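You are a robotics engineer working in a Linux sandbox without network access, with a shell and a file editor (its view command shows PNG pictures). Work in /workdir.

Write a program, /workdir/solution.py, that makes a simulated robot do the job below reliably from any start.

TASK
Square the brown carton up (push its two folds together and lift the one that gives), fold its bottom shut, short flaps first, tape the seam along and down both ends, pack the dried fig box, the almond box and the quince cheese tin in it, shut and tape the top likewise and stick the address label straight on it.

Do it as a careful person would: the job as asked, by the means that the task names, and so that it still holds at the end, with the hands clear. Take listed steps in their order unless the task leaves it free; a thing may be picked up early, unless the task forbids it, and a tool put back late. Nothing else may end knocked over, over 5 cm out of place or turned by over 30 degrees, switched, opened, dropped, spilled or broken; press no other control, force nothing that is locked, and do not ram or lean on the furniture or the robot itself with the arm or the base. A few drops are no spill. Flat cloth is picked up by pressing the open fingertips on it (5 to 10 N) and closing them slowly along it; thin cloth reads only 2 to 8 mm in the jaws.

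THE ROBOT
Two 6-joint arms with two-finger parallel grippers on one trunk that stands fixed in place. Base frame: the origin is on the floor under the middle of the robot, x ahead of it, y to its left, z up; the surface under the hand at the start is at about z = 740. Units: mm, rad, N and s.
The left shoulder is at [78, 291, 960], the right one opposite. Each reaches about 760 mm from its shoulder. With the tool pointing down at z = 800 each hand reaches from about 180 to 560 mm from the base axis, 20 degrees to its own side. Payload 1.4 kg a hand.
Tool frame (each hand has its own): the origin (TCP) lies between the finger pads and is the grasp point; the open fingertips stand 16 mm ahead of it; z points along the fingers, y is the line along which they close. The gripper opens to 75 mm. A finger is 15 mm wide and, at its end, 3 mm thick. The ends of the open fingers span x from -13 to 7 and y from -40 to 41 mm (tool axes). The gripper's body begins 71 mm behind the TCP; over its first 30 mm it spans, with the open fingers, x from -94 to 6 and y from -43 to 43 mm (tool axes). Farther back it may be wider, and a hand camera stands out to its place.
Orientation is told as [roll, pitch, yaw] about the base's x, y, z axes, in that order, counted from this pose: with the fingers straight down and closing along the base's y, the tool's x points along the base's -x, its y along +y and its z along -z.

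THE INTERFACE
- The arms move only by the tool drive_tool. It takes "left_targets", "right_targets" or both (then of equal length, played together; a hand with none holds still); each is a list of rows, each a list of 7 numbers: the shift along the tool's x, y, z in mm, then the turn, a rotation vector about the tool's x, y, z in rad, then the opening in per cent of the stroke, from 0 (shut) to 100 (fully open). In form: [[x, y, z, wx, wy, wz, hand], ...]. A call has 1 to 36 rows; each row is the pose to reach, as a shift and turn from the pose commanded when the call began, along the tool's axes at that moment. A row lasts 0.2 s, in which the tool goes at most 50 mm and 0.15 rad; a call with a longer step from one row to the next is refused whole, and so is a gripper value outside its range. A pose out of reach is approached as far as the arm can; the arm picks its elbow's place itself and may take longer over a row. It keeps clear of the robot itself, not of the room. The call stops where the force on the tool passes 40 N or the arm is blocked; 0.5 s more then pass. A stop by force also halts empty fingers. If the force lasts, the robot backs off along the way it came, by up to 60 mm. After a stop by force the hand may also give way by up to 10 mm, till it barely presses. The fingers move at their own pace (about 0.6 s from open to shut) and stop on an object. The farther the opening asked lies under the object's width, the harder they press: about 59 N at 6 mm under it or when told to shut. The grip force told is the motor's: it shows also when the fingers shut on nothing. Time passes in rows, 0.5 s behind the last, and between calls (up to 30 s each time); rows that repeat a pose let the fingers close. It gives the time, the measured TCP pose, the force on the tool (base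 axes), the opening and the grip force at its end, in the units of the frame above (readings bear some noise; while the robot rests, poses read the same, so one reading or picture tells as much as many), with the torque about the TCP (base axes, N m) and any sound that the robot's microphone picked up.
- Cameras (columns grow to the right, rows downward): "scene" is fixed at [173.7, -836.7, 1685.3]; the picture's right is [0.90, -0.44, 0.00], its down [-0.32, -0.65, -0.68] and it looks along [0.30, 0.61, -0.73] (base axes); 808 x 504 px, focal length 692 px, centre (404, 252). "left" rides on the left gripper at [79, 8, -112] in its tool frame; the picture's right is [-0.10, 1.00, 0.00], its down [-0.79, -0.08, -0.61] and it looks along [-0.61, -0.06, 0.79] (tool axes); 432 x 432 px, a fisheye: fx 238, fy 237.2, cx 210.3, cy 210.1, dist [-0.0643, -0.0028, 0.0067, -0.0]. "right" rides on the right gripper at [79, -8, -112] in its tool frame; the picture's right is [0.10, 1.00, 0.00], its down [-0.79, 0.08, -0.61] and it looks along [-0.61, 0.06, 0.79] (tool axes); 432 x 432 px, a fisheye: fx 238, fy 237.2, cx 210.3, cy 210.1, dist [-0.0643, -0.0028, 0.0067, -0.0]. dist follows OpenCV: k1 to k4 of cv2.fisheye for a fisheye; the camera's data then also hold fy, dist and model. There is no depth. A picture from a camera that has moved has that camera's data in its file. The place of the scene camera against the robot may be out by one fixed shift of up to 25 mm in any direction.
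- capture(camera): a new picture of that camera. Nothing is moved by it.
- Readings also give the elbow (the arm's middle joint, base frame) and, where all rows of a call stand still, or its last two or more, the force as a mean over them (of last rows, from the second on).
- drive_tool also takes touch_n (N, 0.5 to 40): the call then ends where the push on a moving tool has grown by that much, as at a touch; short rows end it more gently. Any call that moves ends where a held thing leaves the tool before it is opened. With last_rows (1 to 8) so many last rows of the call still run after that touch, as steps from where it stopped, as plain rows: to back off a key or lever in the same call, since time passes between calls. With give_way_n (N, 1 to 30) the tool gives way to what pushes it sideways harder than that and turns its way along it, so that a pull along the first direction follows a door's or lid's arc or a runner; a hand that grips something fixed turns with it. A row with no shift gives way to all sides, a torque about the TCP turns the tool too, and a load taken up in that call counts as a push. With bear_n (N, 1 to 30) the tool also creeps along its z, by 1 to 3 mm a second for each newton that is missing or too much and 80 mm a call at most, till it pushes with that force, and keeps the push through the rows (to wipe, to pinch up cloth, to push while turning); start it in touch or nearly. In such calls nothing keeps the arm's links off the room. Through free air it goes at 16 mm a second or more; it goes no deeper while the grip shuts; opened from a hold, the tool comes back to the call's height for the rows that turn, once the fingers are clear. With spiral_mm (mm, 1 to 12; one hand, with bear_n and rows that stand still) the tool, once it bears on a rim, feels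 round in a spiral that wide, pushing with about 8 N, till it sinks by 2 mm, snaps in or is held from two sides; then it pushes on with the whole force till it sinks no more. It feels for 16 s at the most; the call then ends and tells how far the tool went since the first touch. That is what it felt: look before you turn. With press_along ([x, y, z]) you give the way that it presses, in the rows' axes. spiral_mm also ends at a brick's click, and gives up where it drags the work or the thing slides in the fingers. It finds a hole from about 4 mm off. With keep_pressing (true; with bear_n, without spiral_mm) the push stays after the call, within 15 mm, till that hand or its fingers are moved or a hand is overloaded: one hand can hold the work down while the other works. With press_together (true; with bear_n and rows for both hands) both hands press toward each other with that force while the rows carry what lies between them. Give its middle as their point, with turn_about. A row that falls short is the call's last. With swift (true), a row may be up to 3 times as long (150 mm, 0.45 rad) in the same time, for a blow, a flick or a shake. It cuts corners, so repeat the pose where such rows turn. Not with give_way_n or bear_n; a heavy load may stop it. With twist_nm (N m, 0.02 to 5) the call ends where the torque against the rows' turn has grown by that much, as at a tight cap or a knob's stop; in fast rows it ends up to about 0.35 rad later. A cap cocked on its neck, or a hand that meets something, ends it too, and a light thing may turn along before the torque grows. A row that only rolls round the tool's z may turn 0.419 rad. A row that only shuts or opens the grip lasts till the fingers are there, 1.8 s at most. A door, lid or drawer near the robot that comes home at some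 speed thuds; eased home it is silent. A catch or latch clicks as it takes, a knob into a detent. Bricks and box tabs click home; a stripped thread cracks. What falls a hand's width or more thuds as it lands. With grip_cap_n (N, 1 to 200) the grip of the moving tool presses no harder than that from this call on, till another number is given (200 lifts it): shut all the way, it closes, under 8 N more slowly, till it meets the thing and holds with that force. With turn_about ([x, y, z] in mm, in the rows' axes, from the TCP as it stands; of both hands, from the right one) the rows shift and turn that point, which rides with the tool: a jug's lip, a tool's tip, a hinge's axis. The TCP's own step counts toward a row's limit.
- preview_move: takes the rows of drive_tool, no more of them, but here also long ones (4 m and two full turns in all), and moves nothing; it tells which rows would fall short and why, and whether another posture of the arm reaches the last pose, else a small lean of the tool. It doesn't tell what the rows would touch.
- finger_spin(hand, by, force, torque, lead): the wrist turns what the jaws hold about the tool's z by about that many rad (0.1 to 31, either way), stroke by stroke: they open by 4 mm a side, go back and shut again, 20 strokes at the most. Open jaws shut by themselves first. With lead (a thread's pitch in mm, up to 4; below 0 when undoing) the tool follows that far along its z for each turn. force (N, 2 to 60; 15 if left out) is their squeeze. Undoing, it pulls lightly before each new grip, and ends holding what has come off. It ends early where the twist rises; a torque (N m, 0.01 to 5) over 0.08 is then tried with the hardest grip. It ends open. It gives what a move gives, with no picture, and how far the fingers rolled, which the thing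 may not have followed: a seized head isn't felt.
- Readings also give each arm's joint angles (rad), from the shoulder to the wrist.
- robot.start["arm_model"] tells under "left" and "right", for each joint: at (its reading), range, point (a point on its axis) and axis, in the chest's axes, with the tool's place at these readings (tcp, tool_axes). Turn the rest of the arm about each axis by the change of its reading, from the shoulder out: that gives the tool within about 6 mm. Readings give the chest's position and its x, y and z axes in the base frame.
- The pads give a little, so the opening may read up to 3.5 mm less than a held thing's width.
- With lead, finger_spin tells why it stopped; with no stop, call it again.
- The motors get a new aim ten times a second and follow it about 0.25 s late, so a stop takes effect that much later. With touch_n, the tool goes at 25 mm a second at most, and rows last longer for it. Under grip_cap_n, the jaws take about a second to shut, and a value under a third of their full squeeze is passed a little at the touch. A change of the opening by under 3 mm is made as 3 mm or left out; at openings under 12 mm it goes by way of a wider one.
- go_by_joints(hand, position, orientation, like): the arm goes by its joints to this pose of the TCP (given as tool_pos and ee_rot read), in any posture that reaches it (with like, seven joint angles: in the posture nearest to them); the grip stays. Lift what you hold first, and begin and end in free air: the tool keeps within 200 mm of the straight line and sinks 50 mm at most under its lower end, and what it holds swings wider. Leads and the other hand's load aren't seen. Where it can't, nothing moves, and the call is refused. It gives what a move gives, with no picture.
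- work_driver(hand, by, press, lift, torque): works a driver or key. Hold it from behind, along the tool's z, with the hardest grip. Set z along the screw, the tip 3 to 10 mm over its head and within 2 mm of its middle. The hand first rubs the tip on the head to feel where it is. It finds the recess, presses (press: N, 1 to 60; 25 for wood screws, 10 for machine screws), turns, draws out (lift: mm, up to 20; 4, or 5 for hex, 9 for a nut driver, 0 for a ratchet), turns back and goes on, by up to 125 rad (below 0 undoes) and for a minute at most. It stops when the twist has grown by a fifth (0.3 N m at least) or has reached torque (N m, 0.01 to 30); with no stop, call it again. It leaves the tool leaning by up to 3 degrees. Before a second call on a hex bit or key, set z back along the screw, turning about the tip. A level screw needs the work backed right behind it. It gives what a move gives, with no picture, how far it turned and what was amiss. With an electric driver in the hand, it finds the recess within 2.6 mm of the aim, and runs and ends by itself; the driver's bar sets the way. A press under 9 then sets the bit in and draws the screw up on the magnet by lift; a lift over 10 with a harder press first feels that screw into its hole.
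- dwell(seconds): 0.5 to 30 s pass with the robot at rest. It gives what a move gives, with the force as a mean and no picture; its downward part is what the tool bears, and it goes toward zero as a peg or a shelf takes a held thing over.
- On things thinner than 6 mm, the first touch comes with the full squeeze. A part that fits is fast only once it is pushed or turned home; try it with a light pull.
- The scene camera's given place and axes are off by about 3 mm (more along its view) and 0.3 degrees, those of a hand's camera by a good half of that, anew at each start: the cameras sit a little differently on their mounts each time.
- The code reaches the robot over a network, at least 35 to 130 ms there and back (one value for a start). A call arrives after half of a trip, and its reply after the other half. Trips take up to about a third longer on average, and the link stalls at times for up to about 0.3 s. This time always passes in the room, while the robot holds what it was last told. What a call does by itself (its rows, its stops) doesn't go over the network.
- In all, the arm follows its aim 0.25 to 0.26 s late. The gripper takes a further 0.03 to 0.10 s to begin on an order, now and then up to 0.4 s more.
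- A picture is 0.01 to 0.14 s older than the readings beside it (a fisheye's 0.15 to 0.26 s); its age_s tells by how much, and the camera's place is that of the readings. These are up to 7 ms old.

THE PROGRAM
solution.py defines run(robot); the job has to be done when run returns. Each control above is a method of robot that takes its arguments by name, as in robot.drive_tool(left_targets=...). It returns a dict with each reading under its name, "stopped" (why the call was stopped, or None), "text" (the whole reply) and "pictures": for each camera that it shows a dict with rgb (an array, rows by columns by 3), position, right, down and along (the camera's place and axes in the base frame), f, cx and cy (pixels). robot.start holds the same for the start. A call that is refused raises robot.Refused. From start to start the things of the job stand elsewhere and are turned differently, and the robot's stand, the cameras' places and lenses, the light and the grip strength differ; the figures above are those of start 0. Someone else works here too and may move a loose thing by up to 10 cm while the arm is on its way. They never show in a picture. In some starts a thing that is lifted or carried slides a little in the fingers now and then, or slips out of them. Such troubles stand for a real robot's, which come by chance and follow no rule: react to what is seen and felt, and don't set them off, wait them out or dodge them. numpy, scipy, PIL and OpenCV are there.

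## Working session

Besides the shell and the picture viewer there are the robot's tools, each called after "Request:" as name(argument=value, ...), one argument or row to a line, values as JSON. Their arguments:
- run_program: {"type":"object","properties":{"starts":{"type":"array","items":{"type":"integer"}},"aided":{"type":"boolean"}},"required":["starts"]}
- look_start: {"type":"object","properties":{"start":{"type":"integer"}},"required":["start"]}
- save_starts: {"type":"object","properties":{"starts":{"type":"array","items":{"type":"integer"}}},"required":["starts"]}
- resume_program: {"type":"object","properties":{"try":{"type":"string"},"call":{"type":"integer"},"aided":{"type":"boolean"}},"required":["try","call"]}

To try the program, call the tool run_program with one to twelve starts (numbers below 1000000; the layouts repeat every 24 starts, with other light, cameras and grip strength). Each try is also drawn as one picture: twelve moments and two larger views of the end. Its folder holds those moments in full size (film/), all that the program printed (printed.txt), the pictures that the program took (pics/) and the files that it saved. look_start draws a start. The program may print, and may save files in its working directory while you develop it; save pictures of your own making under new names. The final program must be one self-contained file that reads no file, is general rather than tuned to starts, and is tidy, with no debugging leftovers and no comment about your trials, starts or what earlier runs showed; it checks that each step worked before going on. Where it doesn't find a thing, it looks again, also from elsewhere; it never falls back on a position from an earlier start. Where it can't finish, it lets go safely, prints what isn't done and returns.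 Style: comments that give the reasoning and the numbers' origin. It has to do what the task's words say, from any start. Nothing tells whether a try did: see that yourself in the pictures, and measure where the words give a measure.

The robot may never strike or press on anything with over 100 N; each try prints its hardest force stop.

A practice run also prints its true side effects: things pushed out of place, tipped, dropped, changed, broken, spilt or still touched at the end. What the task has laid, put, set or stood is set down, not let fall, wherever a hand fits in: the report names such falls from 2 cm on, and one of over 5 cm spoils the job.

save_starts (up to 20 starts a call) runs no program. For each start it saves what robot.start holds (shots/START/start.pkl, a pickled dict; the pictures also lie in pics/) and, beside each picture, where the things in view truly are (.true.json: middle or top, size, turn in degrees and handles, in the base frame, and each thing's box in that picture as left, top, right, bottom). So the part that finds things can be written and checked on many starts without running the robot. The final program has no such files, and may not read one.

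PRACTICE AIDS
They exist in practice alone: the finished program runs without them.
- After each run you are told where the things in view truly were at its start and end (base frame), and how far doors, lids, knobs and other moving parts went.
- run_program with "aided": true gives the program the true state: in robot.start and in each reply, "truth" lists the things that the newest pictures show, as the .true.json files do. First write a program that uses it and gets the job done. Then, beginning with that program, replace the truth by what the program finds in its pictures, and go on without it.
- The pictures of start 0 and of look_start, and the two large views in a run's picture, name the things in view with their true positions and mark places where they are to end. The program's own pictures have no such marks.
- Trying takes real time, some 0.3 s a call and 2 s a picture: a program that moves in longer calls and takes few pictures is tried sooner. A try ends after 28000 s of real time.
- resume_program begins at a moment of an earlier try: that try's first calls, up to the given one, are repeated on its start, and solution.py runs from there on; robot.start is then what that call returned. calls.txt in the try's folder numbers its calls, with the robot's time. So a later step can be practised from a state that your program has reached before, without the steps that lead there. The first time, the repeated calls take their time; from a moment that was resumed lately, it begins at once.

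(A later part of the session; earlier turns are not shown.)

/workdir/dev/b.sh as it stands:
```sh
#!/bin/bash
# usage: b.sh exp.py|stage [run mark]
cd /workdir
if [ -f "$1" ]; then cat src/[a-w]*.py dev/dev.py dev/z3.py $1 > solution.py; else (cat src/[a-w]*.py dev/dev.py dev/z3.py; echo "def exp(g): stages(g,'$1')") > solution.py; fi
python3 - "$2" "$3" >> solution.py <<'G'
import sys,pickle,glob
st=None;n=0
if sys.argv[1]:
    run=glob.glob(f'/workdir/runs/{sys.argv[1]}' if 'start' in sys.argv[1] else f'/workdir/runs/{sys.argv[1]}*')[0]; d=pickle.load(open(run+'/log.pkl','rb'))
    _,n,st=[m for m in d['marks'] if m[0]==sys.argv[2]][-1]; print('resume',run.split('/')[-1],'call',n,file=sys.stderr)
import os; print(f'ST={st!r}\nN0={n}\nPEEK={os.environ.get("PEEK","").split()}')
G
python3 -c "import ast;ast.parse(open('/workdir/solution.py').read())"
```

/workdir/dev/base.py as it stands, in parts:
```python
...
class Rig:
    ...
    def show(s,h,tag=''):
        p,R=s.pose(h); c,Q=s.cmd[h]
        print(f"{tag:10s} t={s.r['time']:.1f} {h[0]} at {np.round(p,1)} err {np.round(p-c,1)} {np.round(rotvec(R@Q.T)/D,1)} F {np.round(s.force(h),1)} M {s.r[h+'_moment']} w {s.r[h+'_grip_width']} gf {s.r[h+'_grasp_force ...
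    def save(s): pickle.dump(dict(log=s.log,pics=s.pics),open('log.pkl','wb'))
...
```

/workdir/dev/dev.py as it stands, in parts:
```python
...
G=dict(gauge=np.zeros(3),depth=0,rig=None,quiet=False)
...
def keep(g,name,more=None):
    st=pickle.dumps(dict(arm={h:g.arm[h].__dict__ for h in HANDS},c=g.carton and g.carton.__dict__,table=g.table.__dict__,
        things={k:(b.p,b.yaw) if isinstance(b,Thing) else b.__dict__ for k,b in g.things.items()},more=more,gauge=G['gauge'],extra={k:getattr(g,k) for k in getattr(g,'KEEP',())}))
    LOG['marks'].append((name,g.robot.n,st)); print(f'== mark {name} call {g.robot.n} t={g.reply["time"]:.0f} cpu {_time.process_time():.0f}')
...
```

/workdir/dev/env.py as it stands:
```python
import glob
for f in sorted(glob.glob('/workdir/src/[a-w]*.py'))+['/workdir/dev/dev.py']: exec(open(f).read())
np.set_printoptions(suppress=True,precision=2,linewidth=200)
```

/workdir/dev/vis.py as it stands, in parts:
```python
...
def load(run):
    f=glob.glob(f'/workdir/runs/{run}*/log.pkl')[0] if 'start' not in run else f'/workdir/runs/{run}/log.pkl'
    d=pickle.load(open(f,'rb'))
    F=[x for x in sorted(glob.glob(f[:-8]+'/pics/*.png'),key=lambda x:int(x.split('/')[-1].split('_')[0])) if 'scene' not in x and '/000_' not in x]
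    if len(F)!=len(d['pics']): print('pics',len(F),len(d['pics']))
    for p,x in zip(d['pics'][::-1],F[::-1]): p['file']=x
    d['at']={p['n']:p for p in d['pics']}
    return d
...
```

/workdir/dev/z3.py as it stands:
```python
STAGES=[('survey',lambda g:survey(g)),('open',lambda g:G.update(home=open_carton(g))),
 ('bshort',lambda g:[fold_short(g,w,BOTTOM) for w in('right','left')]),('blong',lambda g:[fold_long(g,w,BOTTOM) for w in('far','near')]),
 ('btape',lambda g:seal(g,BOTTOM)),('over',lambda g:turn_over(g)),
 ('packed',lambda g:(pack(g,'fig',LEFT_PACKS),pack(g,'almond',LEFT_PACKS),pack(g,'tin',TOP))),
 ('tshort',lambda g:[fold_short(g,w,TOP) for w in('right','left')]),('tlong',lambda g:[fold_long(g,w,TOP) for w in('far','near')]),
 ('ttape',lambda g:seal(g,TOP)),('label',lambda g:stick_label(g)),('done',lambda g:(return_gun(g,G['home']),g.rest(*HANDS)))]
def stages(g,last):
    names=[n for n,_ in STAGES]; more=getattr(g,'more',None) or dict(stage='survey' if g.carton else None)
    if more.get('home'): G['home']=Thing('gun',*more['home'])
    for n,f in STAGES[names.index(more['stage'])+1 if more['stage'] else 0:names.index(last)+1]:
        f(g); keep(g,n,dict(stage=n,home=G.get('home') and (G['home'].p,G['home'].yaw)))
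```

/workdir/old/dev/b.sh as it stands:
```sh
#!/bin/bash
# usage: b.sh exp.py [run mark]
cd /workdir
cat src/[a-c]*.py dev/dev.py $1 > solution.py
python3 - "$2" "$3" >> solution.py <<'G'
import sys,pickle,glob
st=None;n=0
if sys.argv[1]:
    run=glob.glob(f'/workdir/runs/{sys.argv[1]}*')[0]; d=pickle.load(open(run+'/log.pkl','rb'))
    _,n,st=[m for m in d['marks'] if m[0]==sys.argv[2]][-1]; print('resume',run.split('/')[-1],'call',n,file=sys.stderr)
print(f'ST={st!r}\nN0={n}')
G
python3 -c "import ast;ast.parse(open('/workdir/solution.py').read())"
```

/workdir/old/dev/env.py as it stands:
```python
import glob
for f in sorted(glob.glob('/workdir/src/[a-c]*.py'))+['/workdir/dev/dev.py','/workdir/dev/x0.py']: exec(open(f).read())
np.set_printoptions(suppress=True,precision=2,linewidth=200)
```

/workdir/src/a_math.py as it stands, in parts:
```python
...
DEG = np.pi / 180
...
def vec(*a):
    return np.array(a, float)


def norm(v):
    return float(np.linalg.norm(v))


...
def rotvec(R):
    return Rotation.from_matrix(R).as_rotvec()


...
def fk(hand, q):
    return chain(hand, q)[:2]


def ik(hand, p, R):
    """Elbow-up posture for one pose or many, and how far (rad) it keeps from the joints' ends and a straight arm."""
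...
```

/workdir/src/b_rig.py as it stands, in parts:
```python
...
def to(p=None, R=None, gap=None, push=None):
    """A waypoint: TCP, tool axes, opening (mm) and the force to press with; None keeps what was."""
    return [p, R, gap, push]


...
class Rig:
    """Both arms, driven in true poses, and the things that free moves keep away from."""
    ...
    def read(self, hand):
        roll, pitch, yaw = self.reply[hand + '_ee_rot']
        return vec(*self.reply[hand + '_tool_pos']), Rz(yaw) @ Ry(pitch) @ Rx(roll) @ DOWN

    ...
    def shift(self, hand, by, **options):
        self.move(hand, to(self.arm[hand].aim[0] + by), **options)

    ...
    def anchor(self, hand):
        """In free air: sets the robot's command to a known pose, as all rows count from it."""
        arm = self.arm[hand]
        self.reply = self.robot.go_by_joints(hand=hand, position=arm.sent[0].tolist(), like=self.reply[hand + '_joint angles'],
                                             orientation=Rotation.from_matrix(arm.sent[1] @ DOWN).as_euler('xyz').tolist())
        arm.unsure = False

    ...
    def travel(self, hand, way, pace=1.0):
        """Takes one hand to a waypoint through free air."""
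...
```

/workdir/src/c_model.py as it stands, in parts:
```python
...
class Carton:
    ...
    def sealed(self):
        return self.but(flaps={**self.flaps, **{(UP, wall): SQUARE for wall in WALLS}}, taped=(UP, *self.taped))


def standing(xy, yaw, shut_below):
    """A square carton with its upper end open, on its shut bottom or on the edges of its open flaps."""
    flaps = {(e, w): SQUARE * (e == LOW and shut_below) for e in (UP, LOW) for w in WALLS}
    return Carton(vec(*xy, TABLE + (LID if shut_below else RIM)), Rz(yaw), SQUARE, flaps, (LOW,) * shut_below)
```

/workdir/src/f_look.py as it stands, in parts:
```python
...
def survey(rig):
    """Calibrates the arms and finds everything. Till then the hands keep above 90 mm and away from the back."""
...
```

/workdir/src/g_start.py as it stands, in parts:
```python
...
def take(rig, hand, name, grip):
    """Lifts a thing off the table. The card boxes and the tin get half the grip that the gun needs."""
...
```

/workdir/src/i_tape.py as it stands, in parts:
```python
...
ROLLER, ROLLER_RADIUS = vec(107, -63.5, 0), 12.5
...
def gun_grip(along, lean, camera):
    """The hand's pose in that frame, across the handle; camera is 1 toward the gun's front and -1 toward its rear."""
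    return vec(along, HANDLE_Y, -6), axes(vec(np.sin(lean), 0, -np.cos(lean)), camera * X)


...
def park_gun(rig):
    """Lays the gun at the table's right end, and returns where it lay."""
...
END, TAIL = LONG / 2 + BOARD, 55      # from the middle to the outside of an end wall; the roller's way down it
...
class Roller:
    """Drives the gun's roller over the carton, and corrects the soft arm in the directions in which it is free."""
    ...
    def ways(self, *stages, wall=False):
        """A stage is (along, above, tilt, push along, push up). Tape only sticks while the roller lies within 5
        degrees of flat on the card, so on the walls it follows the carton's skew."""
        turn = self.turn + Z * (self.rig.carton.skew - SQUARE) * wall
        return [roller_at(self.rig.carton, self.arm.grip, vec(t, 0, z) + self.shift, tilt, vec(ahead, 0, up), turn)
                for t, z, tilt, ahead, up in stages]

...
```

```bash
cd /workdir && export OMP_NUM_THREADS=1 && grep -h "STOP.*blocked" runs/*/log.txt | cut -c1-200 | sed -E 's/#[0-9]+//; s/row [0-9]+//' | sort | uniq -c; cat runs/064_start4/printed.txt | head; cat > /tmp/a.py <<'E'
import pickle,numpy as np
np.set_printoptions(suppress=True,precision=2,linewidth=200)
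for run,ns in (('027_start6',(26,41)),('033_start6',(99,102)),('041_start6',(196,)),('064_start1',(345,)),('064_start4',(335,))):
  d=pickle.load(open(f'runs/{run}/log.pkl','rb'))
  for i,l in enumerate(d['log']):
    r=l['r']
    if 'blocked' in (r.get('stopped') or ''):
        h='right' if 'right' in r['stopped'] else 'left'; b=[x for x in d['log'][:i] if h+'_joint angles' in x['r']][-1]['r']
        print(run,l.get('n'),r['stopped'][:40],'\n   before',np.array(b[h+'_joint angles']),b[h+'_tool_pos'],b['time'],'\n   after ',np.array(r[h+'_joint angles']),r[h+'_tool_pos'],r['time'],r[h+'_wrist_force'],r[h+'_moment'], {k:v for k,v in r.items() if not k.startswith(('left','right','chest','stopped','time'))})
E
python3 /tmp/a.py
```

```text
      2    STOP  stopped in  (left hand): the arm was blocked; the commanded pose is now the measured one
      9    STOP  stopped in  (right hand): the arm was blocked; the commanded pose is now the measured one
      1    STOP stopped in  (right hand): the arm was blocked (hand on something outside); the commanded pose is now the measured one
027_start6 26 stopped in row 15 (right hand): the arm  
   before [ 0.19  0.5   0.    2.44 -1.19  0.81 -0.99] [500.5, -126.2, 898.5] 52.8 
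   after  [ 0.2   0.53  0.    2.47 -1.22  0.82 -1.02] [492.6, -125.9, 885.6] 56.9 [-2.4, -0.4, 1.5] [-0.02, -0.23, -0.01] {'text': "time: 56.9\nleft_tool_pos: [430.7, -26.9, 775.3]\nleft_ee_rot: [-0.002, -0.539, -1.044]\nleft_wrist_force: [0.7, 0.6, 1.9]\nleft_mean force: [2.32, -0.86, 15.11]\nleft_moment: [-0.06, -0.05, 0.02]\nleft_grip_width: 50.0\nleft_grasp_force: 0.0\nleft_joint angles: [0.689, 0.778, 0.0, 1.635, 0.218, 1.389, -0.309]\nleft_elbow: [218.0, 170.1, 1147.9]\nright_tool_pos: [492.6, -125.9, 885.6]\nright_ee_rot: [-1.377, -0.682, 2.408]\nright_wrist_force: [-2.4, -0.4, 1.5]\nright_mean force: [0.25, -0.48, 12.92]\nright_moment: [-0.02, -0.23, -0.01]\nright_grip_width: 21.9\nright_grasp_force: 56.4\nright_joint angles: [0.195, 0.531, 0.0, 2.471, -1.223, 0.817, -1.021]\nright_elbow: [211.0, -269.9, 1188.0]\nright joints allow a turn about the tool's z of: [2.967, -1.047]\nchest position: [-0.1, -0.0, 960.0]\nchest axes: [[1.0, -0.0001, 0.0], [0.0001, 1.0, 0.0], [0.0, 0.0, 1.0]]\nstops so far: 1\nstopped in row 15 (right hand): the arm was blocked; the commanded pose is now the measured one", 'stops so far': 1}
027_start6 41 stopped in row 13 (right hand): the arm  
   before [ 0.11  0.33  0.    2.96 -1.41  0.72 -1.01] [372.3, -165.8, 874.2] 92.2 
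   after  [-0.04  0.41  0.    2.77 -1.38  0.57 -1.02] [427.8, -197.2, 889.6] 96.0 [-1.3, -0.5, 0.0] [-0.16, -0.22, -0.03] {'text': "time: 96.0\nleft_tool_pos: [430.4, -26.9, 779.8]\nleft_ee_rot: [-0.002, -0.539, -1.044]\nleft_wrist_force: [-0.2, -0.4, 0.5]\nleft_moment: [0.03, 0.02, -0.01]\nleft_grip_width: 50.0\nleft_grasp_force: 0.1\nleft_joint angles: [0.689, 0.768, 0.0, 1.632, 0.232, 1.389, -0.309]\nleft_elbow: [217.0, 171.1, 1150.0]\nright_tool_pos: [427.8, -197.2, 889.6]\nright_ee_rot: [-1.407, -0.733, 2.426]\nright_wrist_force: [-1.3, -0.5, 0.0]\nright_moment: [-0.16, -0.22, -0.03]\nright_grip_width: 21.8\nright_grasp_force: 57.1\nright_joint angles: [-0.045, 0.407, 0.0, 2.765, -1.375, 0.572, -1.023]\nright_elbow: [184.0, -306.0, 1202.0]\nright joints allow a turn about the tool's z of: [3.142, -0.873]\nchest position: [-0.1, -0.0, 960.0]\nchest axes: [[1.0, 0.0, 0.0], [0.0, 1.0, 0.0], [0.0, 0.0, 1.0]]\nstops so far: 2\nstopped in row 13 (right hand): the arm was blocked; the commanded pose is now the measured one", 'stops so far': 2}
033_start6 99 stopped in row 3 (left hand): the arm wa 
   before [ 0.3   0.56  0.    1.25  0.69  0.91 -0.93] [542.3, 74.8, 984.4] 178.8 
   after  [ 0.29  0.56  0.    1.27  0.64  1.02 -0.93] [558.2, 89.2, 978.0] 180.7 [1.8, 1.9, 0.5] [-0.05, -0.01, 0.02] {'text': "time: 180.7\nleft_tool_pos: [558.2, 89.2, 978.0]\nleft_ee_rot: [0.363, -0.778, -1.573]\nleft_wrist_force: [1.8, 1.9, 0.5]\nleft_moment: [-0.05, -0.01, 0.02]\nleft_grip_width: 0.0\nleft_grasp_force: 43.7\nleft_joint angles: [0.293, 0.562, 0.0, 1.272, 0.635, 1.016, -0.932]\nleft_elbow: [213.8, 253.1, 1183.1]\nright_tool_pos: [448.4, -66.3, 927.6]\nright_ee_rot: [0.216, -0.625, 1.068]\nright_wrist_force: [0.1, -1.5, 1.0]\nright_moment: [0.01, -0.03, -0.02]\nright_grip_width: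 0.0\nright_grasp_force: 44.1\nright_joint angles: [0.398, 0.504, 0.0, 1.454, 0.806, 1.021, -0.632]\nright_elbow: [196.0, -242.9, 1190.7]\nleft joints allow a turn about the tool's z of: [1.047, -2.967]\nright joints allow a turn about the tool's z of: [2.793, -1.396]\nchest position: [-0.0, -0.1, 960.0]\nchest axes: [[1.0, -0.0001, 0.0], [0.0001, 1.0, 0.0], [0.0, 0.0, 1.0]]\nstops so far: 1\nstopped in row 3 (left hand): the arm was blocked; the commanded pose is now the measured one", 'stops so far': 1}
033_start6 102 stopped in row 7 (left hand): the arm wa 
   before [ 0.3   0.55  0.    1.31  0.61  0.97 -0.9 ] [548.4, 79.1, 974.9] 184.0 
   after  [ 0.29  0.55  0.    1.31  0.57  1.02 -0.91] [562.1, 87.4, 978.0] 186.7 [1.8, 1.4, 1.0] [0.01, -0.05, 0.04] {'text': "time: 186.7\nleft_tool_pos: [562.1, 87.4, 978.0]\nleft_ee_rot: [0.4, -0.794, -1.581]\nleft_wrist_force: [1.8, 1.4, 1.0]\nleft_moment: [0.01, -0.05, 0.04]\nleft_grip_width: 0.0\nleft_grasp_force: 43.7\nleft_joint angles: [0.295, 0.548, 0.0, 1.312, 0.569, 1.023, -0.908]\nleft_elbow: [211.0, 254.0, 1185.0]\nright_tool_pos: [448.0, -64.1, 927.9]\nright_ee_rot: [0.239, -0.627, 1.039]\nright_wrist_force: [-2.0, -2.5, 0.3]\nright_moment: [-0.03, 0.03, -0.09]\nright_grip_width: 0.0\nright_grasp_force: 44.1\nright_joint angles: [0.398, 0.508, 0.0, 1.452, 0.801, 1.011, -0.607]\nright_elbow: [197.0, -241.9, 1191.0]\nleft joints allow a turn about the tool's z of: [1.047, -2.967]\nright joints allow a turn about the tool's z of: [2.793, -1.396]\nchest position: [-0.0, -0.0, 960.0]\nchest axes: [[1.0, 0.0, 0.0], [0.0, 1.0, 0.0], [0.0, 0.0, 1.0]]\nstops so far: 2\nstopped in row 7 (left hand): the arm was blocked; the commanded pose is now the measured one", 'stops so far': 2}
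041_start6 196 stopped in row 12 (right hand): the arm  
   before [ 1.24 -0.04  0.    2.59 -1.1   1.6  -0.86] [237.0, 100.3, 1056.6] 377.6 
   after  [ 1.08 -0.04  0.    2.72 -1.31  1.35 -0.64] [246.9, 72.1, 1044.1] 381.3 [-0.2, 0.6, -0.6] [0.17, 0.17, 0.09] {'text': "time: 381.3\nleft_tool_pos: [475.4, 30.1, 952.1]\nleft_ee_rot: [0.065, -0.45, -1.609]\nleft_wrist_force: [-0.4, 0.2, 0.5]\nleft_moment: [0.03, 0.03, 0.04]\nleft_grip_width: 40.3\nleft_grasp_force: 0.1\nleft_joint angles: [0.529, 0.752, 0.0, 0.904, 1.204, 1.21, -1.016]\nleft_elbow: [232.8, 199.0, 1152.8]\nright_tool_pos: [246.9, 72.1, 1044.1]\nright_ee_rot: [-1.874, -0.866, 3.107]\nright_wrist_force: [-0.2, 0.6, -0.6]\nright_moment: [0.17, 0.17, 0.09]\nright_grip_width: 21.8\nright_grasp_force: 57.0\nright_joint angles: [1.08, -0.038, 0.0, 2.721, -1.311, 1.354, -0.639]\nright_elbow: [65.0, -291.0, 1224.3]\nright joints allow a turn about the tool's z of: [2.094, -0.698]\nchest position: [0.1, -0.0, 960.0]\nchest axes: [[1.0, 0.0, -0.0001], [0.0, 1.0, 0.0], [0.0001, 0.0, 1.0]]\nstops so far: 1\nstopped in row 12 (right hand): the arm was blocked; the commanded pose is now the measured one", 'stops so far': 1}
064_start1 345 stopped in row 36 (right hand): the arm  
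   before [ 1.18  0.66  0.    1.2  -0.68  2.55 -0.88] [424.1, 168.6, 1184.4] 804.7 
   after  [-0.76  0.67  0.    1.11 -0.16  2.08  0.54] [500.7, -800.1, 1131.6] 813.8 [1.0, -0.6, -2.4] [-0.17, -0.04, 0.0] {'stops so far': 1}
064_start4 335 stopped in row 4 (right hand): the arm w 
   before [ 0.35 -0.31  0.    2.66 -1.12  1.81 -0.02] [443.6, -205.4, 1119.3] 784.5 
   after  [ 0.35 -0.34  0.    2.62 -0.93  1.84 -0.04] [446.4, -207.2, 1104.6] 786.4 [0.0, 0.0, -2.0] [0.04, -0.06, -0.08] {'heard': 'rip, snap', 'stops so far': 1}
064_start4 348 stopped in row 2 (right hand): the arm w 
   before [ 0.09 -0.46  0.    2.6  -0.84  1.58  0.02] [442.9, -267.0, 1136.0] 813.6 
   after  [ 0.05 -0.23  0.    2.75 -1.17  1.51  0.07] [454.5, -268.7, 1061.4] 815.2 [-1.2, -0.1, -0.8] [0.06, -0.14, -0.01] {'stops so far': 2}
064_start4 355 stopped in row 4 (right hand): the arm w 
   before [ 0.04 -0.21  0.    2.76 -1.09  1.51  0.07] [453.2, -268.7, 1030.9] 827.8 
   after  [ 0.04 -0.24  0.    2.74 -1.16  1.5   0.06] [454.4, -269.3, 1065.0] 829.7 [0.0, 0.4, -0.1] [0.02, -0.14, -0.03] {'stops so far': 3}
064_start4 375 stopped in row 2 (right hand): the arm w 
   before [ 0.04 -0.25  0.    2.73 -1.27  1.52  0.06] [452.1, -273.0, 1099.7] 862.3 
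   after  [ 0.12 -0.24  0.    2.75 -1.17  1.58  0.04] [452.5, -252.2, 1067.1] 863.7 [0.3, -0.5, -1.6] [0.08, -0.1, 0.02] {'stops so far': 4}
064_start4 387 stopped in row 4 (right hand): the arm w 
   before [ 0.13 -0.22  0.    2.76 -1.09  1.58  0.04] [451.8, -251.4, 1036.8] 888.2 
   after  [ 0.04 -0.2   0.    2.73 -1.18  1.51  0.05] [460.0, -273.3, 1063.8] 890.1 [0.4, -0.1, -1.7] [0.11, -0.12, 0.02] {'stops so far': 5}
```

```bash
cd /workdir && export OMP_NUM_THREADS=1 && cat > /tmp/a.py <<'E'
exec(open('/workdir/dev/vis.py').read())
rows=[]
for f in sorted(glob.glob('/workdir/runs/0[4-6]*/log.pkl')):
    try: d=pickle.load(open(f,'rb'))
    except Exception as e: continue
    L={l.get('n'):l['r'] for l in d['log']}; bad=min([n for n,r in L.items() if n and r.get('stopped')]+[1e9]); last={}
    for l in d.get('plays',[]):
        if l['n']>=bad or l['n'] not in L: continue
        (p,R),(q,Q)=fk(l['h'],l['sent']),fk(l['h'],l['read']); e=p-q; b=last.get(l['h'],(e,p)); last[l['h']]=(e,p)
        rows.append((norm(e),norm(rotvec(R@Q.T)),abs(l['sent']-l['read']).max(),norm(L[l['n']][l['h']+'_wrist_force']),norm(e)-norm(b[0]),norm(p-b[1]),f.split('/')[-2],l['n'],l['who'][2:4]))
A=np.array([r[:6] for r in rows])
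print('force bin: n, max lag mm, max turn, max joint, max growth')
for lo in range(0,24,2):
    m=(A[:,3]>=lo)&(A[:,3]<lo+2)
    if m.any(): print(lo,m.sum(),np.round(A[m][:,[0,1,2,4]].max(0),3))
for r in sorted([r for r in rows if r[3]<8],key=lambda r:-r[0])[:14]: print(np.round(r[:6],3),*r[6:])
d=pickle.load(open('runs/064_start4/log.pkl','rb'))
for l in d['log']:
    if 346<l['n']<362 and 'right_tool_pos' in l['r']: print(l['n'],l['name'],l['r']['right_tool_pos'],l['r']['right_wrist_force'],l['kw'].get('position'))
E
python3 /tmp/a.py
```

```text
force bin: n, max lag mm, max turn, max joint, max growth
0 211 [15.15  0.07  0.06 12.06]
2 476 [44.78  0.16  0.09  9.39]
4 400 [47.44  0.16  0.12 24.07]
6 247 [73.8   0.28  0.17 69.14]
8 123 [75.43  0.29  0.17 70.27]
10 58 [76.92  0.31  0.17 71.72]
12 34 [69.61  0.2   0.13 65.8 ]
14 11 [69.84  0.22  0.14 64.8 ]
16 7 [76.94  0.22  0.15 71.39]
18 2 [72.35  0.2   0.14 67.76]
[ 73.8    0.28   0.17   7.97  69.14 142.27] 062_start0 202 ['move', 'bend_long']
[67.7   0.26  0.13  7.61 -9.18 18.31] 063_start7 233 ['move', 'roll']
[66.16  0.28  0.13  7.81 25.27 50.13] 063_start7 231 ['move', 'roll']
[ 50.36   0.17   0.09   7.42 -10.43  14.22] 064_start7 268 ['move', 'roll']
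[49.81  0.16  0.11  7.16  4.94 14.68] 063_start7 226 ['tape', 'tries']
[ 49.78   0.16   0.09   7.03 -11.79  16.58] 064_start1 311 ['move', 'roll']
[48.19  0.15  0.08  6.19  0.74 20.5 ] 063_start7 229 ['move', 'roll']
[47.47  0.15  0.08  7.47  9.54 19.58] 064_start1 306 ['move', 'roll']
[47.44  0.15  0.1   5.83 -2.37  2.87] 063_start7 227 ['move', 'settle']
[46.7   0.15  0.08  7.09 -0.77  8.62] 064_start1 307 ['move', 'roll']
[46.6   0.16  0.1   5.51  3.33 11.33] 064_start7 260 ['tape', 'tries']
[ 44.98   0.16   0.12   6.81  16.39 503.39] 064_start1 289 ['tries', 'w']
[44.88  0.14  0.07  7.01  2.65  6.41] 064_start7 271 ['move', 'roll']
[ 44.88   0.16   0.12   5.26  16.31 495.7 ] 063_start7 219 ['tries', 'w']
347 go_by_joints [442.9, -267.0, 1136.0] [-2.8, 0.6, -6.1] [438.79452441187686, -267.7164376630309, 1179.4227716246942]
348 drive_tool [454.5, -268.7, 1061.4] [-1.2, -0.1, -0.8] None
349 drive_tool [454.4, -268.7, 1060.9] [0.2, 0.2, -1.7] None
350 drive_tool [454.2, -268.7, 1060.6] [-0.2, -0.1, -3.0] None
351 drive_tool [454.2, -268.7, 1060.4] [-0.4, 0.2, -1.1] None
352 dwell [454.2, -268.7, 1060.3] [-0.6, 0.9, -1.9] None
354 go_by_joints [453.2, -268.7, 1030.9] [0.0, -0.1, -4.4] [454.5, -268.7, 1061.4]
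355 drive_tool [454.4, -269.3, 1065.0] [0.0, 0.4, -0.1] None
356 drive_tool [454.4, -269.3, 1064.8] [0.4, -0.4, -1.2] None
357 dwell [454.4, -269.3, 1064.7] [-0.6, 0.3, -0.4] None
359 go_by_joints [453.2, -269.3, 1034.3] [-0.2, 1.0, -1.2] [454.4, -269.3, 1065.0]
360 drive_tool [451.9, -272.6, 1096.7] [0.4, -0.2, -6.3] None
361 drive_tool [451.9, -272.7, 1097.2] [1.2, -0.1, -7.0] None
```

```bash
cd /workdir && export OMP_NUM_THREADS=1 && cat > /tmp/e1.py <<'E'
def exp(g):
    G['quiet']=True
    survey(g); park_gun(g)
    grip=gun_grip(-80,-14*DEG,1)
    take(g,'right','gun',grip)
    g.carton=standing(vec(438,-70),5*DEG,False).sealed()
    arm=g.arm['right']; home=Roller(g).ways((-END-ROLLER_RADIUS-45,-TAIL,0,0,0))[0]
    g.travel('right',to(home[0]-30*Z,home[1])); keep(g,'held')
    def probe(tag,f):
        try: f(); s='ok '
        except Retry as e: s='BLK'
        (p,R),(q,Q)=arm.sent,g.read('right')
        print(tag,s,'lag',np.round(p-q),round(norm(p-q),1),'turn',round(norm(rotvec(R@Q.T)),3),np.round(ik('right',p,R)[0]-ik('right',q,Q)[0],3),g.reply['right_wrist_force'],g.reply['right_moment'],'z',q[2])
        if s=='BLK':
            print('      ',g.reply['text'].replace('\n',' | ')[-330:])
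            arm.sent=p0; g.anchor('right'); q=ik('right',*arm.sent)[0]; arm.aim=a0
    for rep in range(2):
      for tag,d,sp,hold in (('up30',30*Z,15,0),('dn30',-30*Z,15,0),('up30 slow',30*Z,5,0),('dn30 hold',-30*Z,15,2),('up30 hold',30*Z,15,2),('y15',15*Y,8,0),('-y15',-15*Y,8,0),('x15',15*X,8,0),('-x15',-15*X,8,0),('up3',3*Z,8,0),('still',0*Z,8,1),('dn33',-33*Z,33,0),('up70',70*Z,35,0),('dn70',-70*Z,35,0)):
        p0,a0=arm.sent,arm.aim
        probe(f'{tag:10s}',lambda:g.shift('right',d,speed=sp,hold=hold))
E
dev/b.sh /tmp/e1.py
```

```text
(no output)
```

Request:
run_program(
  starts=[4],
  aided=true,
)

```text
start 4: the program ran to its end; ended at 129 s after 75 calls; force stops 0; side effects: parcel gun is still touched; picture: runs/065_start4/film.png
truly, at the start (base frame, mm): dried fig box middle [434.0, 231.0, 758.0], turned 115.0 degrees; brown carton inside top [345.0, 7.0, 818.0], turned -105.0 degrees; almond box middle [365.0, 349.0, 757.0], turned 23.0 degrees; quince cheese tin middle [297.0, -309.0, 762.0], turned -113.0 degrees; address label middle [572.0, 267.0, 815.0], turned -70.0 degrees; brown carton back wall middle [355.0, -151.0, 751.0], turned to 178.0 degrees (shut 90.0, open 0.0); brown carton back bottom flap middle [264.0, -127.0, 751.0], turned to 0.0 degrees (shut 90.0, open 0.0); brown carton right wall middle [347.0, -180.0, 744.0], turned to 2.0 degrees (shut 90.0, open 0.0); brown carton right bottom flap middle [260.0, -157.0, 744.0], turned to -0.0 degrees (shut 90.0, open 0.0); brown carton back top flap middle [446.0, -175.0, 751.0], turned to 0.0 degrees (shut 90.0, open 0.0); brown carton right top flap middle [434.0, -203.0, 744.0], turned to -0.0 degrees (shut 90.0, open 0.0); brown carton front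 bottom flap middle [302.0, 18.0, 742.0], turned to 0.0 degrees (shut 90.0, open 0.0); brown carton left wall middle [401.0, 23.0, 748.0], turned to 2.0 degrees (shut 90.0, open 0.0); brown carton left bottom flap middle [314.0, 46.0, 748.0], turned to 0.0 degrees (shut 90.0, open 0.0); brown carton front top flap middle [484.0, -30.0, 742.0], turned to 0.0 degrees (shut 90.0, open 0.0); brown carton left top flap middle [488.0, 0.0, 748.0], turned to 0.0 degrees (shut 90.0, open 0.0)
truly, at the end (base frame, mm): brown carton middle [393.0, -6.0, 742.0], turned -105.0 degrees; dried fig box middle [434.0, 231.0, 758.0], turned 115.0 degrees; brown carton inside top [345.0, 7.0, 818.0], turned -105.0 degrees; almond box middle [365.0, 349.0, 757.0], turned 23.0 degrees; quince cheese tin middle [297.0, -309.0, 762.0], turned -113.0 degrees; address label middle [572.0, 267.0, 815.0], turned -70.0 degrees; red tape gun middle [484.0, -285.0, 987.0], turned 117.0 degrees; brown carton back top flap middle [446.0, -175.0, 751.0], turned to 0.0 degrees (shut 90.0, open 0.0); brown carton right top flap middle [434.0, -203.0, 744.0], turned to -0.0 degrees (shut 90.0, open 0.0); brown carton right wall middle [347.0, -180.0, 744.0], turned to 2.0 degrees (shut 90.0, open 0.0); brown carton back wall middle [355.0, -151.0, 751.0], turned to 178.0 degrees (shut 90.0, open 0.0); label feeder middle [596.0, 276.0, 777.0], turned -70.0 degrees; brown carton front top flap middle [484.0, -30.0, 742.0], turned to 0.0 degrees (shut 90.0, open 0.0); brown carton left bottom flap middle [314.0, 46.0, 748.0], turned to 0.0 degrees (shut 90.0, open 0.0); brown carton right bottom flap middle [260.0, -157.0, 744.0], turned to -0.0 degrees (shut 90.0, open 0.0); brown carton back bottom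 flap middle [264.0, -127.0, 751.0], turned to 0.0 degrees (shut 90.0, open 0.0)
truly, parts that move: brown carton back wall turns from 90 (shut) to 0 (open) degrees: 178 at the start, 178 to 178 on the way, 178 at the end; brown carton back bottom flap turns from 90 (shut) to 0 (open) degrees: 0 at the start, 0 to 0 on the way, 0 at the end; brown carton right wall turns from 90 (shut) to 0 (open) degrees: 2 at the start, 2 to 2 on the way, 2 at the end; brown carton right bottom flap turns from 90 (shut) to 0 (open) degrees: -0 at the start, -0 to -0 on the way, -0 at the end; brown carton back top flap turns from 90 (shut) to 0 (open) degrees: 0 at the start, 0 to 0 on the way, 0 at the end; brown carton right top flap turns from 90 (shut) to 0 (open) degrees: -0 at the start, -0 to -0 on the way, -0 at the end; brown carton front bottom flap turns from 90 (shut) to 0 (open) degrees: 0 at the start, 0 to 0 on the way, 0 at the end; brown carton left wall turns from 90 (shut) to 0 (open) degrees: 2 at the start, 2 to 2 on the way, 2 at the end
```

```bash
cd /workdir && dev/L 065_start4 'survey' 260
```

```text
survey t=0 #0
 gauge [-20. -5. -0.] carton carton@[354 -84] -15 table x>190 y -850..600 fig@[418 220]-64 almond@[349 342]22 tin@[276 -310]0 label@[548 260]19 gun@[518 -371]-4 leaflet@[673 37]2
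park_gun t=75 #47
 take right gun ([-95 -28 -6] R) t=75 #47
 [#51] gun@[516 -374]-4 err [-5.4 -1. -0.3] 0.4
 put right gun@[418 -586]35 t=92 #54
take right gun ([-80 -28 -6] R) t=101 #61
 [#65] gun NONE
 search right gun [418 -586 769] t=110 #65
 [#68] gun@[421 -583]35 err [-3.4 -1.9 -0.7] -0.3
 >> #75 t=129 right hand out of reach, approached as far as the arm can : row 10 (row 10: joint 4 at its end (1 is at the shoulder); short by 16.0 mm and 0.07 rad)
 ~~~~~~~~~^^^^^^^^^^^^^^^^^^^^^^^^^^^^^^^^^^^^^^^^^^^^^^^^^^^^^^
 File "solution.py", line 2614, in w
 f(g,rows); fr=sys._getframe(1); who=[]
 ~^^^^^^^^
 File "solution.py", line 446, in play
 raise Retry(stopped)
<run_path>.Retry: row 10 (row 10: joint 4 at its end (1 is at the shoulder); short by 16.0 mm and 0.07 rad)

END t=129 calls 75 cpu 10
```

```bash
cd /workdir && export OMP_NUM_THREADS=1 && sed -i "s/to(home\[0\]-30\*Z,home\[1\])); keep(g,'held')/to(home[0]+40*Z,home[1])); keep(g,'held'); g.shift('right',-40*Z,speed=10)/; s/take(g,'right','gun',grip)/take(g,'right','gun',grip); keep(g,'taken')/" /tmp/e1.py && dev/b.sh /tmp/e1.py
```

```text
(no output)
```

Request:
run_program(
  starts=[4],
  aided=true,
)

```text
start 4: the program ran to its end; ended at 129 s after 75 calls; force stops 0; side effects: parcel gun is still touched; picture: runs/066_start4/film.png
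truly, at the start (base frame, mm): dried fig box middle [434.0, 231.0, 758.0], turned 115.0 degrees; brown carton inside top [345.0, 7.0, 818.0], turned -105.0 degrees; almond box middle [365.0, 349.0, 757.0], turned 23.0 degrees; quince cheese tin middle [297.0, -309.0, 762.0], turned -113.0 degrees; address label middle [572.0, 267.0, 815.0], turned -70.0 degrees; brown carton back wall middle [355.0, -151.0, 751.0], turned to 178.0 degrees (shut 90.0, open 0.0); brown carton back bottom flap middle [264.0, -127.0, 751.0], turned to 0.0 degrees (shut 90.0, open 0.0); brown carton right wall middle [347.0, -180.0, 744.0], turned to 2.0 degrees (shut 90.0, open 0.0); brown carton right bottom flap middle [260.0, -157.0, 744.0], turned to -0.0 degrees (shut 90.0, open 0.0); brown carton back top flap middle [446.0, -175.0, 751.0], turned to 0.0 degrees (shut 90.0, open 0.0); brown carton right top flap middle [434.0, -203.0, 744.0], turned to -0.0 degrees (shut 90.0, open 0.0); brown carton front bottom flap middle [302.0, 18.0, 742.0], turned to 0.0 degrees (shut 90.0, open 0.0); brown carton left wall middle [401.0, 23.0, 748.0], turned to 2.0 degrees (shut 90.0, open 0.0); brown carton left bottom flap middle [314.0, 46.0, 748.0], turned to 0.0 degrees (shut 90.0, open 0.0); brown carton front top flap middle [484.0, -30.0, 742.0], turned to 0.0 degrees (shut 90.0, open 0.0); brown carton left top flap middle [488.0, 0.0, 748.0], turned to 0.0 degrees (shut 90.0, open 0.0)
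truly, at the end (base frame, mm): brown carton middle [393.0, -6.0, 742.0], turned -105.0 degrees; dried fig box middle [434.0, 231.0, 758.0], turned 115.0 degrees; brown carton inside top [345.0, 7.0, 818.0], turned -105.0 degrees; almond box middle [365.0, 349.0, 757.0], turned 23.0 degrees; quince cheese tin middle [297.0, -309.0, 762.0], turned -113.0 degrees; address label middle [572.0, 267.0, 815.0], turned -70.0 degrees; red tape gun middle [473.0, -279.0, 1032.0], turned -172.0 degrees; brown carton back top flap middle [446.0, -175.0, 751.0], turned to 0.0 degrees (shut 90.0, open 0.0); brown carton right top flap middle [434.0, -203.0, 744.0], turned to -0.0 degrees (shut 90.0, open 0.0); label feeder middle [596.0, 276.0, 777.0], turned -70.0 degrees; brown carton back wall middle [355.0, -151.0, 751.0], turned to 178.0 degrees (shut 90.0, open 0.0); brown carton right wall middle [347.0, -180.0, 744.0], turned to 2.0 degrees (shut 90.0, open 0.0); brown carton left bottom flap middle [314.0, 46.0, 748.0], turned to 0.0 degrees (shut 90.0, open 0.0); brown carton left wall middle [401.0, 23.0, 748.0], turned to 2.0 degrees (shut 90.0, open 0.0); brown carton front bottom flap middle [302.0, 18.0, 742.0], turned to 0.0 degrees (shut 90.0, open 0.0); brown carton front top flap middle [484.0, -30.0, 742.0], turned to 0.0 degrees (shut 90.0, open 0.0)
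truly, parts that move: brown carton back wall turns from 90 (shut) to 0 (open) degrees: 178 at the start, 178 to 178 on the way, 178 at the end; brown carton back bottom flap turns from 90 (shut) to 0 (open) degrees: 0 at the start, 0 to 0 on the way, 0 at the end; brown carton right wall turns from 90 (shut) to 0 (open) degrees: 2 at the start, 2 to 2 on the way, 2 at the end; brown carton right bottom flap turns from 90 (shut) to 0 (open) degrees: -0 at the start, -0 to -0 on the way, -0 at the end; brown carton back top flap turns from 90 (shut) to 0 (open) degrees: 0 at the start, 0 to 0 on the way, 0 at the end; brown carton right top flap turns from 90 (shut) to 0 (open) degrees: -0 at the start, -0 to -0 on the way, -0 at the end; brown carton front bottom flap turns from 90 (shut) to 0 (open) degrees: 0 at the start, 0 to 0 on the way, 0 at the end; brown carton left wall turns from 90 (shut) to 0 (open) degrees: 2 at the start, 2 to 2 on the way, 2 at the end
```

```bash
cd /workdir && dev/L 066_start4 'mark taken' 260
```

```text
== mark taken call 73 t=122 cpu 10
 STOP #75 stopped in row 11 (right hand): the arm was blocked; the commanded pose is now the measured one
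 ~~~~~~~~~^^^^^^^^^^^^^^^^^^^^^^^^^^^^^^^^^^^^^^^^^^^^^^^^^^^^^^
 File "solution.py", line 2614, in w
 f(g,rows); fr=sys._getframe(1); who=[]
 ~^^^^^^^^
 File "solution.py", line 446, in play
 raise Retry(stopped)
<run_path>.Retry: stopped in row 11 (right hand): the arm was blocked; the commanded pose is now the measured one

END t=129 calls 75 cpu 10
```

```bash
cd /workdir && export OMP_NUM_THREADS=1 && cat > /tmp/e1.py <<'E'
def exp(g):
    G['quiet']=True
    g.carton=standing(vec(438,-70),5*DEG,False).sealed()
    arm=g.arm['right']; home=Roller(g).ways((-END-ROLLER_RADIUS-45,-TAIL,0,0,0))[0]
    keepstop=Rig.after_stop; Rig.after_stop=lambda *a:None
    def state():
        (p,R),(q,Q)=arm.sent,g.read('right')
        return f"lag {np.round(p-q)} {norm(p-q):.1f} turn {norm(rotvec(R@Q.T)):.3f} {np.round(ik('right',p,R)[0]-ik('right',q,Q)[0],3)} F {g.reply['right_wrist_force']} M {g.reply['right_moment']} z {q[2]:.0f}"
    def probe(tag,f):
        t=g.reply['time']
        try: f(); s='ok '
        except Retry as e: s='BLK '+str(e)[11:18]
        print(tag,s,state(),f"dt {g.reply['time']-t:.1f}")
        if s!='ok ':
            g.anchor('right'); print('       again',state())
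    probe('travel',lambda:g.travel('right',to(home[0]+40*Z,home[1])))
    for rep in range(2):
      for tag,d,sp,hold in (('up30',30*Z,15,0),('dn30',-30*Z,15,0),('up30 slow',30*Z,5,0),('dn30 hold',-30*Z,15,2),('up30 hold',30*Z,15,2),('y15',15*Y,8,0),('-y15',-15*Y,8,0),('x15',15*X,8,0),('-x15',-15*X,8,0),('up3',3*Z,8,0),('still',0*Z,8,1),('dn33',-33*Z,33,0),('up70',70*Z,35,0),('dn70',-70*Z,35,0),('dn30',-30*Z,15,0)):
        probe(f'{tag:10s}',lambda:g.shift('right',d,speed=sp,hold=hold))
E
dev/b.sh /tmp/e1.py 066_start4 taken
```

```text
resume 066_start4 call 73
```

Request:
resume_program(
  try="066_start4",
  call=73,
  aided=true,
)

```text
start 4: the program ran to its end; ended at 174 s after 41 calls; force stops 0; side effects: parcel gun is still touched; picture: runs/067_start4/film.png
truly, at the start (base frame, mm): dried fig box middle [434.0, 231.0, 758.0], turned 115.0 degrees; brown carton inside top [345.0, 7.0, 818.0], turned -105.0 degrees; almond box middle [365.0, 349.0, 757.0], turned 23.0 degrees; quince cheese tin middle [297.0, -309.0, 762.0], turned -113.0 degrees; address label middle [572.0, 267.0, 815.0], turned -70.0 degrees; brown carton back wall middle [355.0, -151.0, 751.0], turned to 178.0 degrees (shut 90.0, open 0.0); brown carton back bottom flap middle [264.0, -127.0, 751.0], turned to 0.0 degrees (shut 90.0, open 0.0); brown carton right wall middle [347.0, -180.0, 744.0], turned to 2.0 degrees (shut 90.0, open 0.0); brown carton right bottom flap middle [260.0, -157.0, 744.0], turned to -0.0 degrees (shut 90.0, open 0.0); brown carton back top flap middle [446.0, -175.0, 751.0], turned to 0.0 degrees (shut 90.0, open 0.0); brown carton right top flap middle [434.0, -203.0, 744.0], turned to -0.0 degrees (shut 90.0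, open 0.0); brown carton front bottom flap middle [302.0, 18.0, 742.0], turned to 0.0 degrees (shut 90.0, open 0.0); brown carton left wall middle [401.0, 23.0, 748.0], turned to 2.0 degrees (shut 90.0, open 0.0); brown carton left bottom flap middle [314.0, 46.0, 748.0], turned to 0.0 degrees (shut 90.0, open 0.0); brown carton front top flap middle [484.0, -30.0, 742.0], turned to 0.0 degrees (shut 90.0, open 0.0); brown carton left top flap middle [488.0, 0.0, 748.0], turned to 0.0 degrees (shut 90.0, open 0.0)
truly, at the end (base frame, mm): dried fig box middle [434.0, 231.0, 758.0], turned 115.0 degrees; brown carton inside top [345.0, 7.0, 818.0], turned -105.0 degrees; almond box middle [365.0, 349.0, 757.0], turned 23.0 degrees; quince cheese tin middle [297.0, -309.0, 762.0], turned -113.0 degrees; address label middle [572.0, 267.0, 815.0], turned -70.0 degrees; red tape gun middle [476.0, -281.0, 996.0], turned 42.0 degrees; brown carton back top flap middle [446.0, -175.0, 751.0], turned to 0.0 degrees (shut 90.0, open 0.0); brown carton right top flap middle [434.0, -203.0, 744.0], turned to -0.0 degrees (shut 90.0, open 0.0); brown carton back wall middle [355.0, -151.0, 751.0], turned to 178.0 degrees (shut 90.0, open 0.0); brown carton right wall middle [347.0, -180.0, 744.0], turned to 2.0 degrees (shut 90.0, open 0.0); label feeder middle [596.0, 276.0, 777.0], turned -70.0 degrees; brown carton left bottom flap middle [314.0, 46.0, 748.0], turned to 0.0 degrees (shut 90.0, open 0.0); brown carton front top flap middle [484.0, -30.0, 742.0], turned to 0.0 degrees (shut 90.0, open 0.0); brown carton right bottom flap middle [260.0, -157.0, 744.0], turned to -0.0 degrees (shut 90.0, open 0.0); brown carton back bottom flap middle [264.0, -127.0, 751.0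], turned to 0.0 degrees (shut 90.0, open 0.0); brown carton left top flap middle [488.0, 0.0, 748.0], turned to 0.0 degrees (shut 90.0, open 0.0)
truly, parts that move: brown carton back wall turns from 90 (shut) to 0 (open) degrees: 178 at the start, 178 to 178 on the way, 178 at the end; brown carton back bottom flap turns from 90 (shut) to 0 (open) degrees: 0 at the start, 0 to 0 on the way, 0 at the end; brown carton right wall turns from 90 (shut) to 0 (open) degrees: 2 at the start, 2 to 2 on the way, 2 at the end; brown carton right bottom flap turns from 90 (shut) to 0 (open) degrees: -0 at the start, -0 to -0 on the way, -0 at the end; brown carton back top flap turns from 90 (shut) to 0 (open) degrees: 0 at the start, 0 to 0 on the way, 0 at the end; brown carton right top flap turns from 90 (shut) to 0 (open) degrees: -0 at the start, -0 to -0 on the way, -0 at the end; brown carton front bottom flap turns from 90 (shut) to 0 (open) degrees: 0 at the start, 0 to 0 on the way, 0 at the end; brown carton left wall turns from 90 (shut) to 0 (open) degrees: 2 at the start, 2 to 2 on the way, 2 at the end
```

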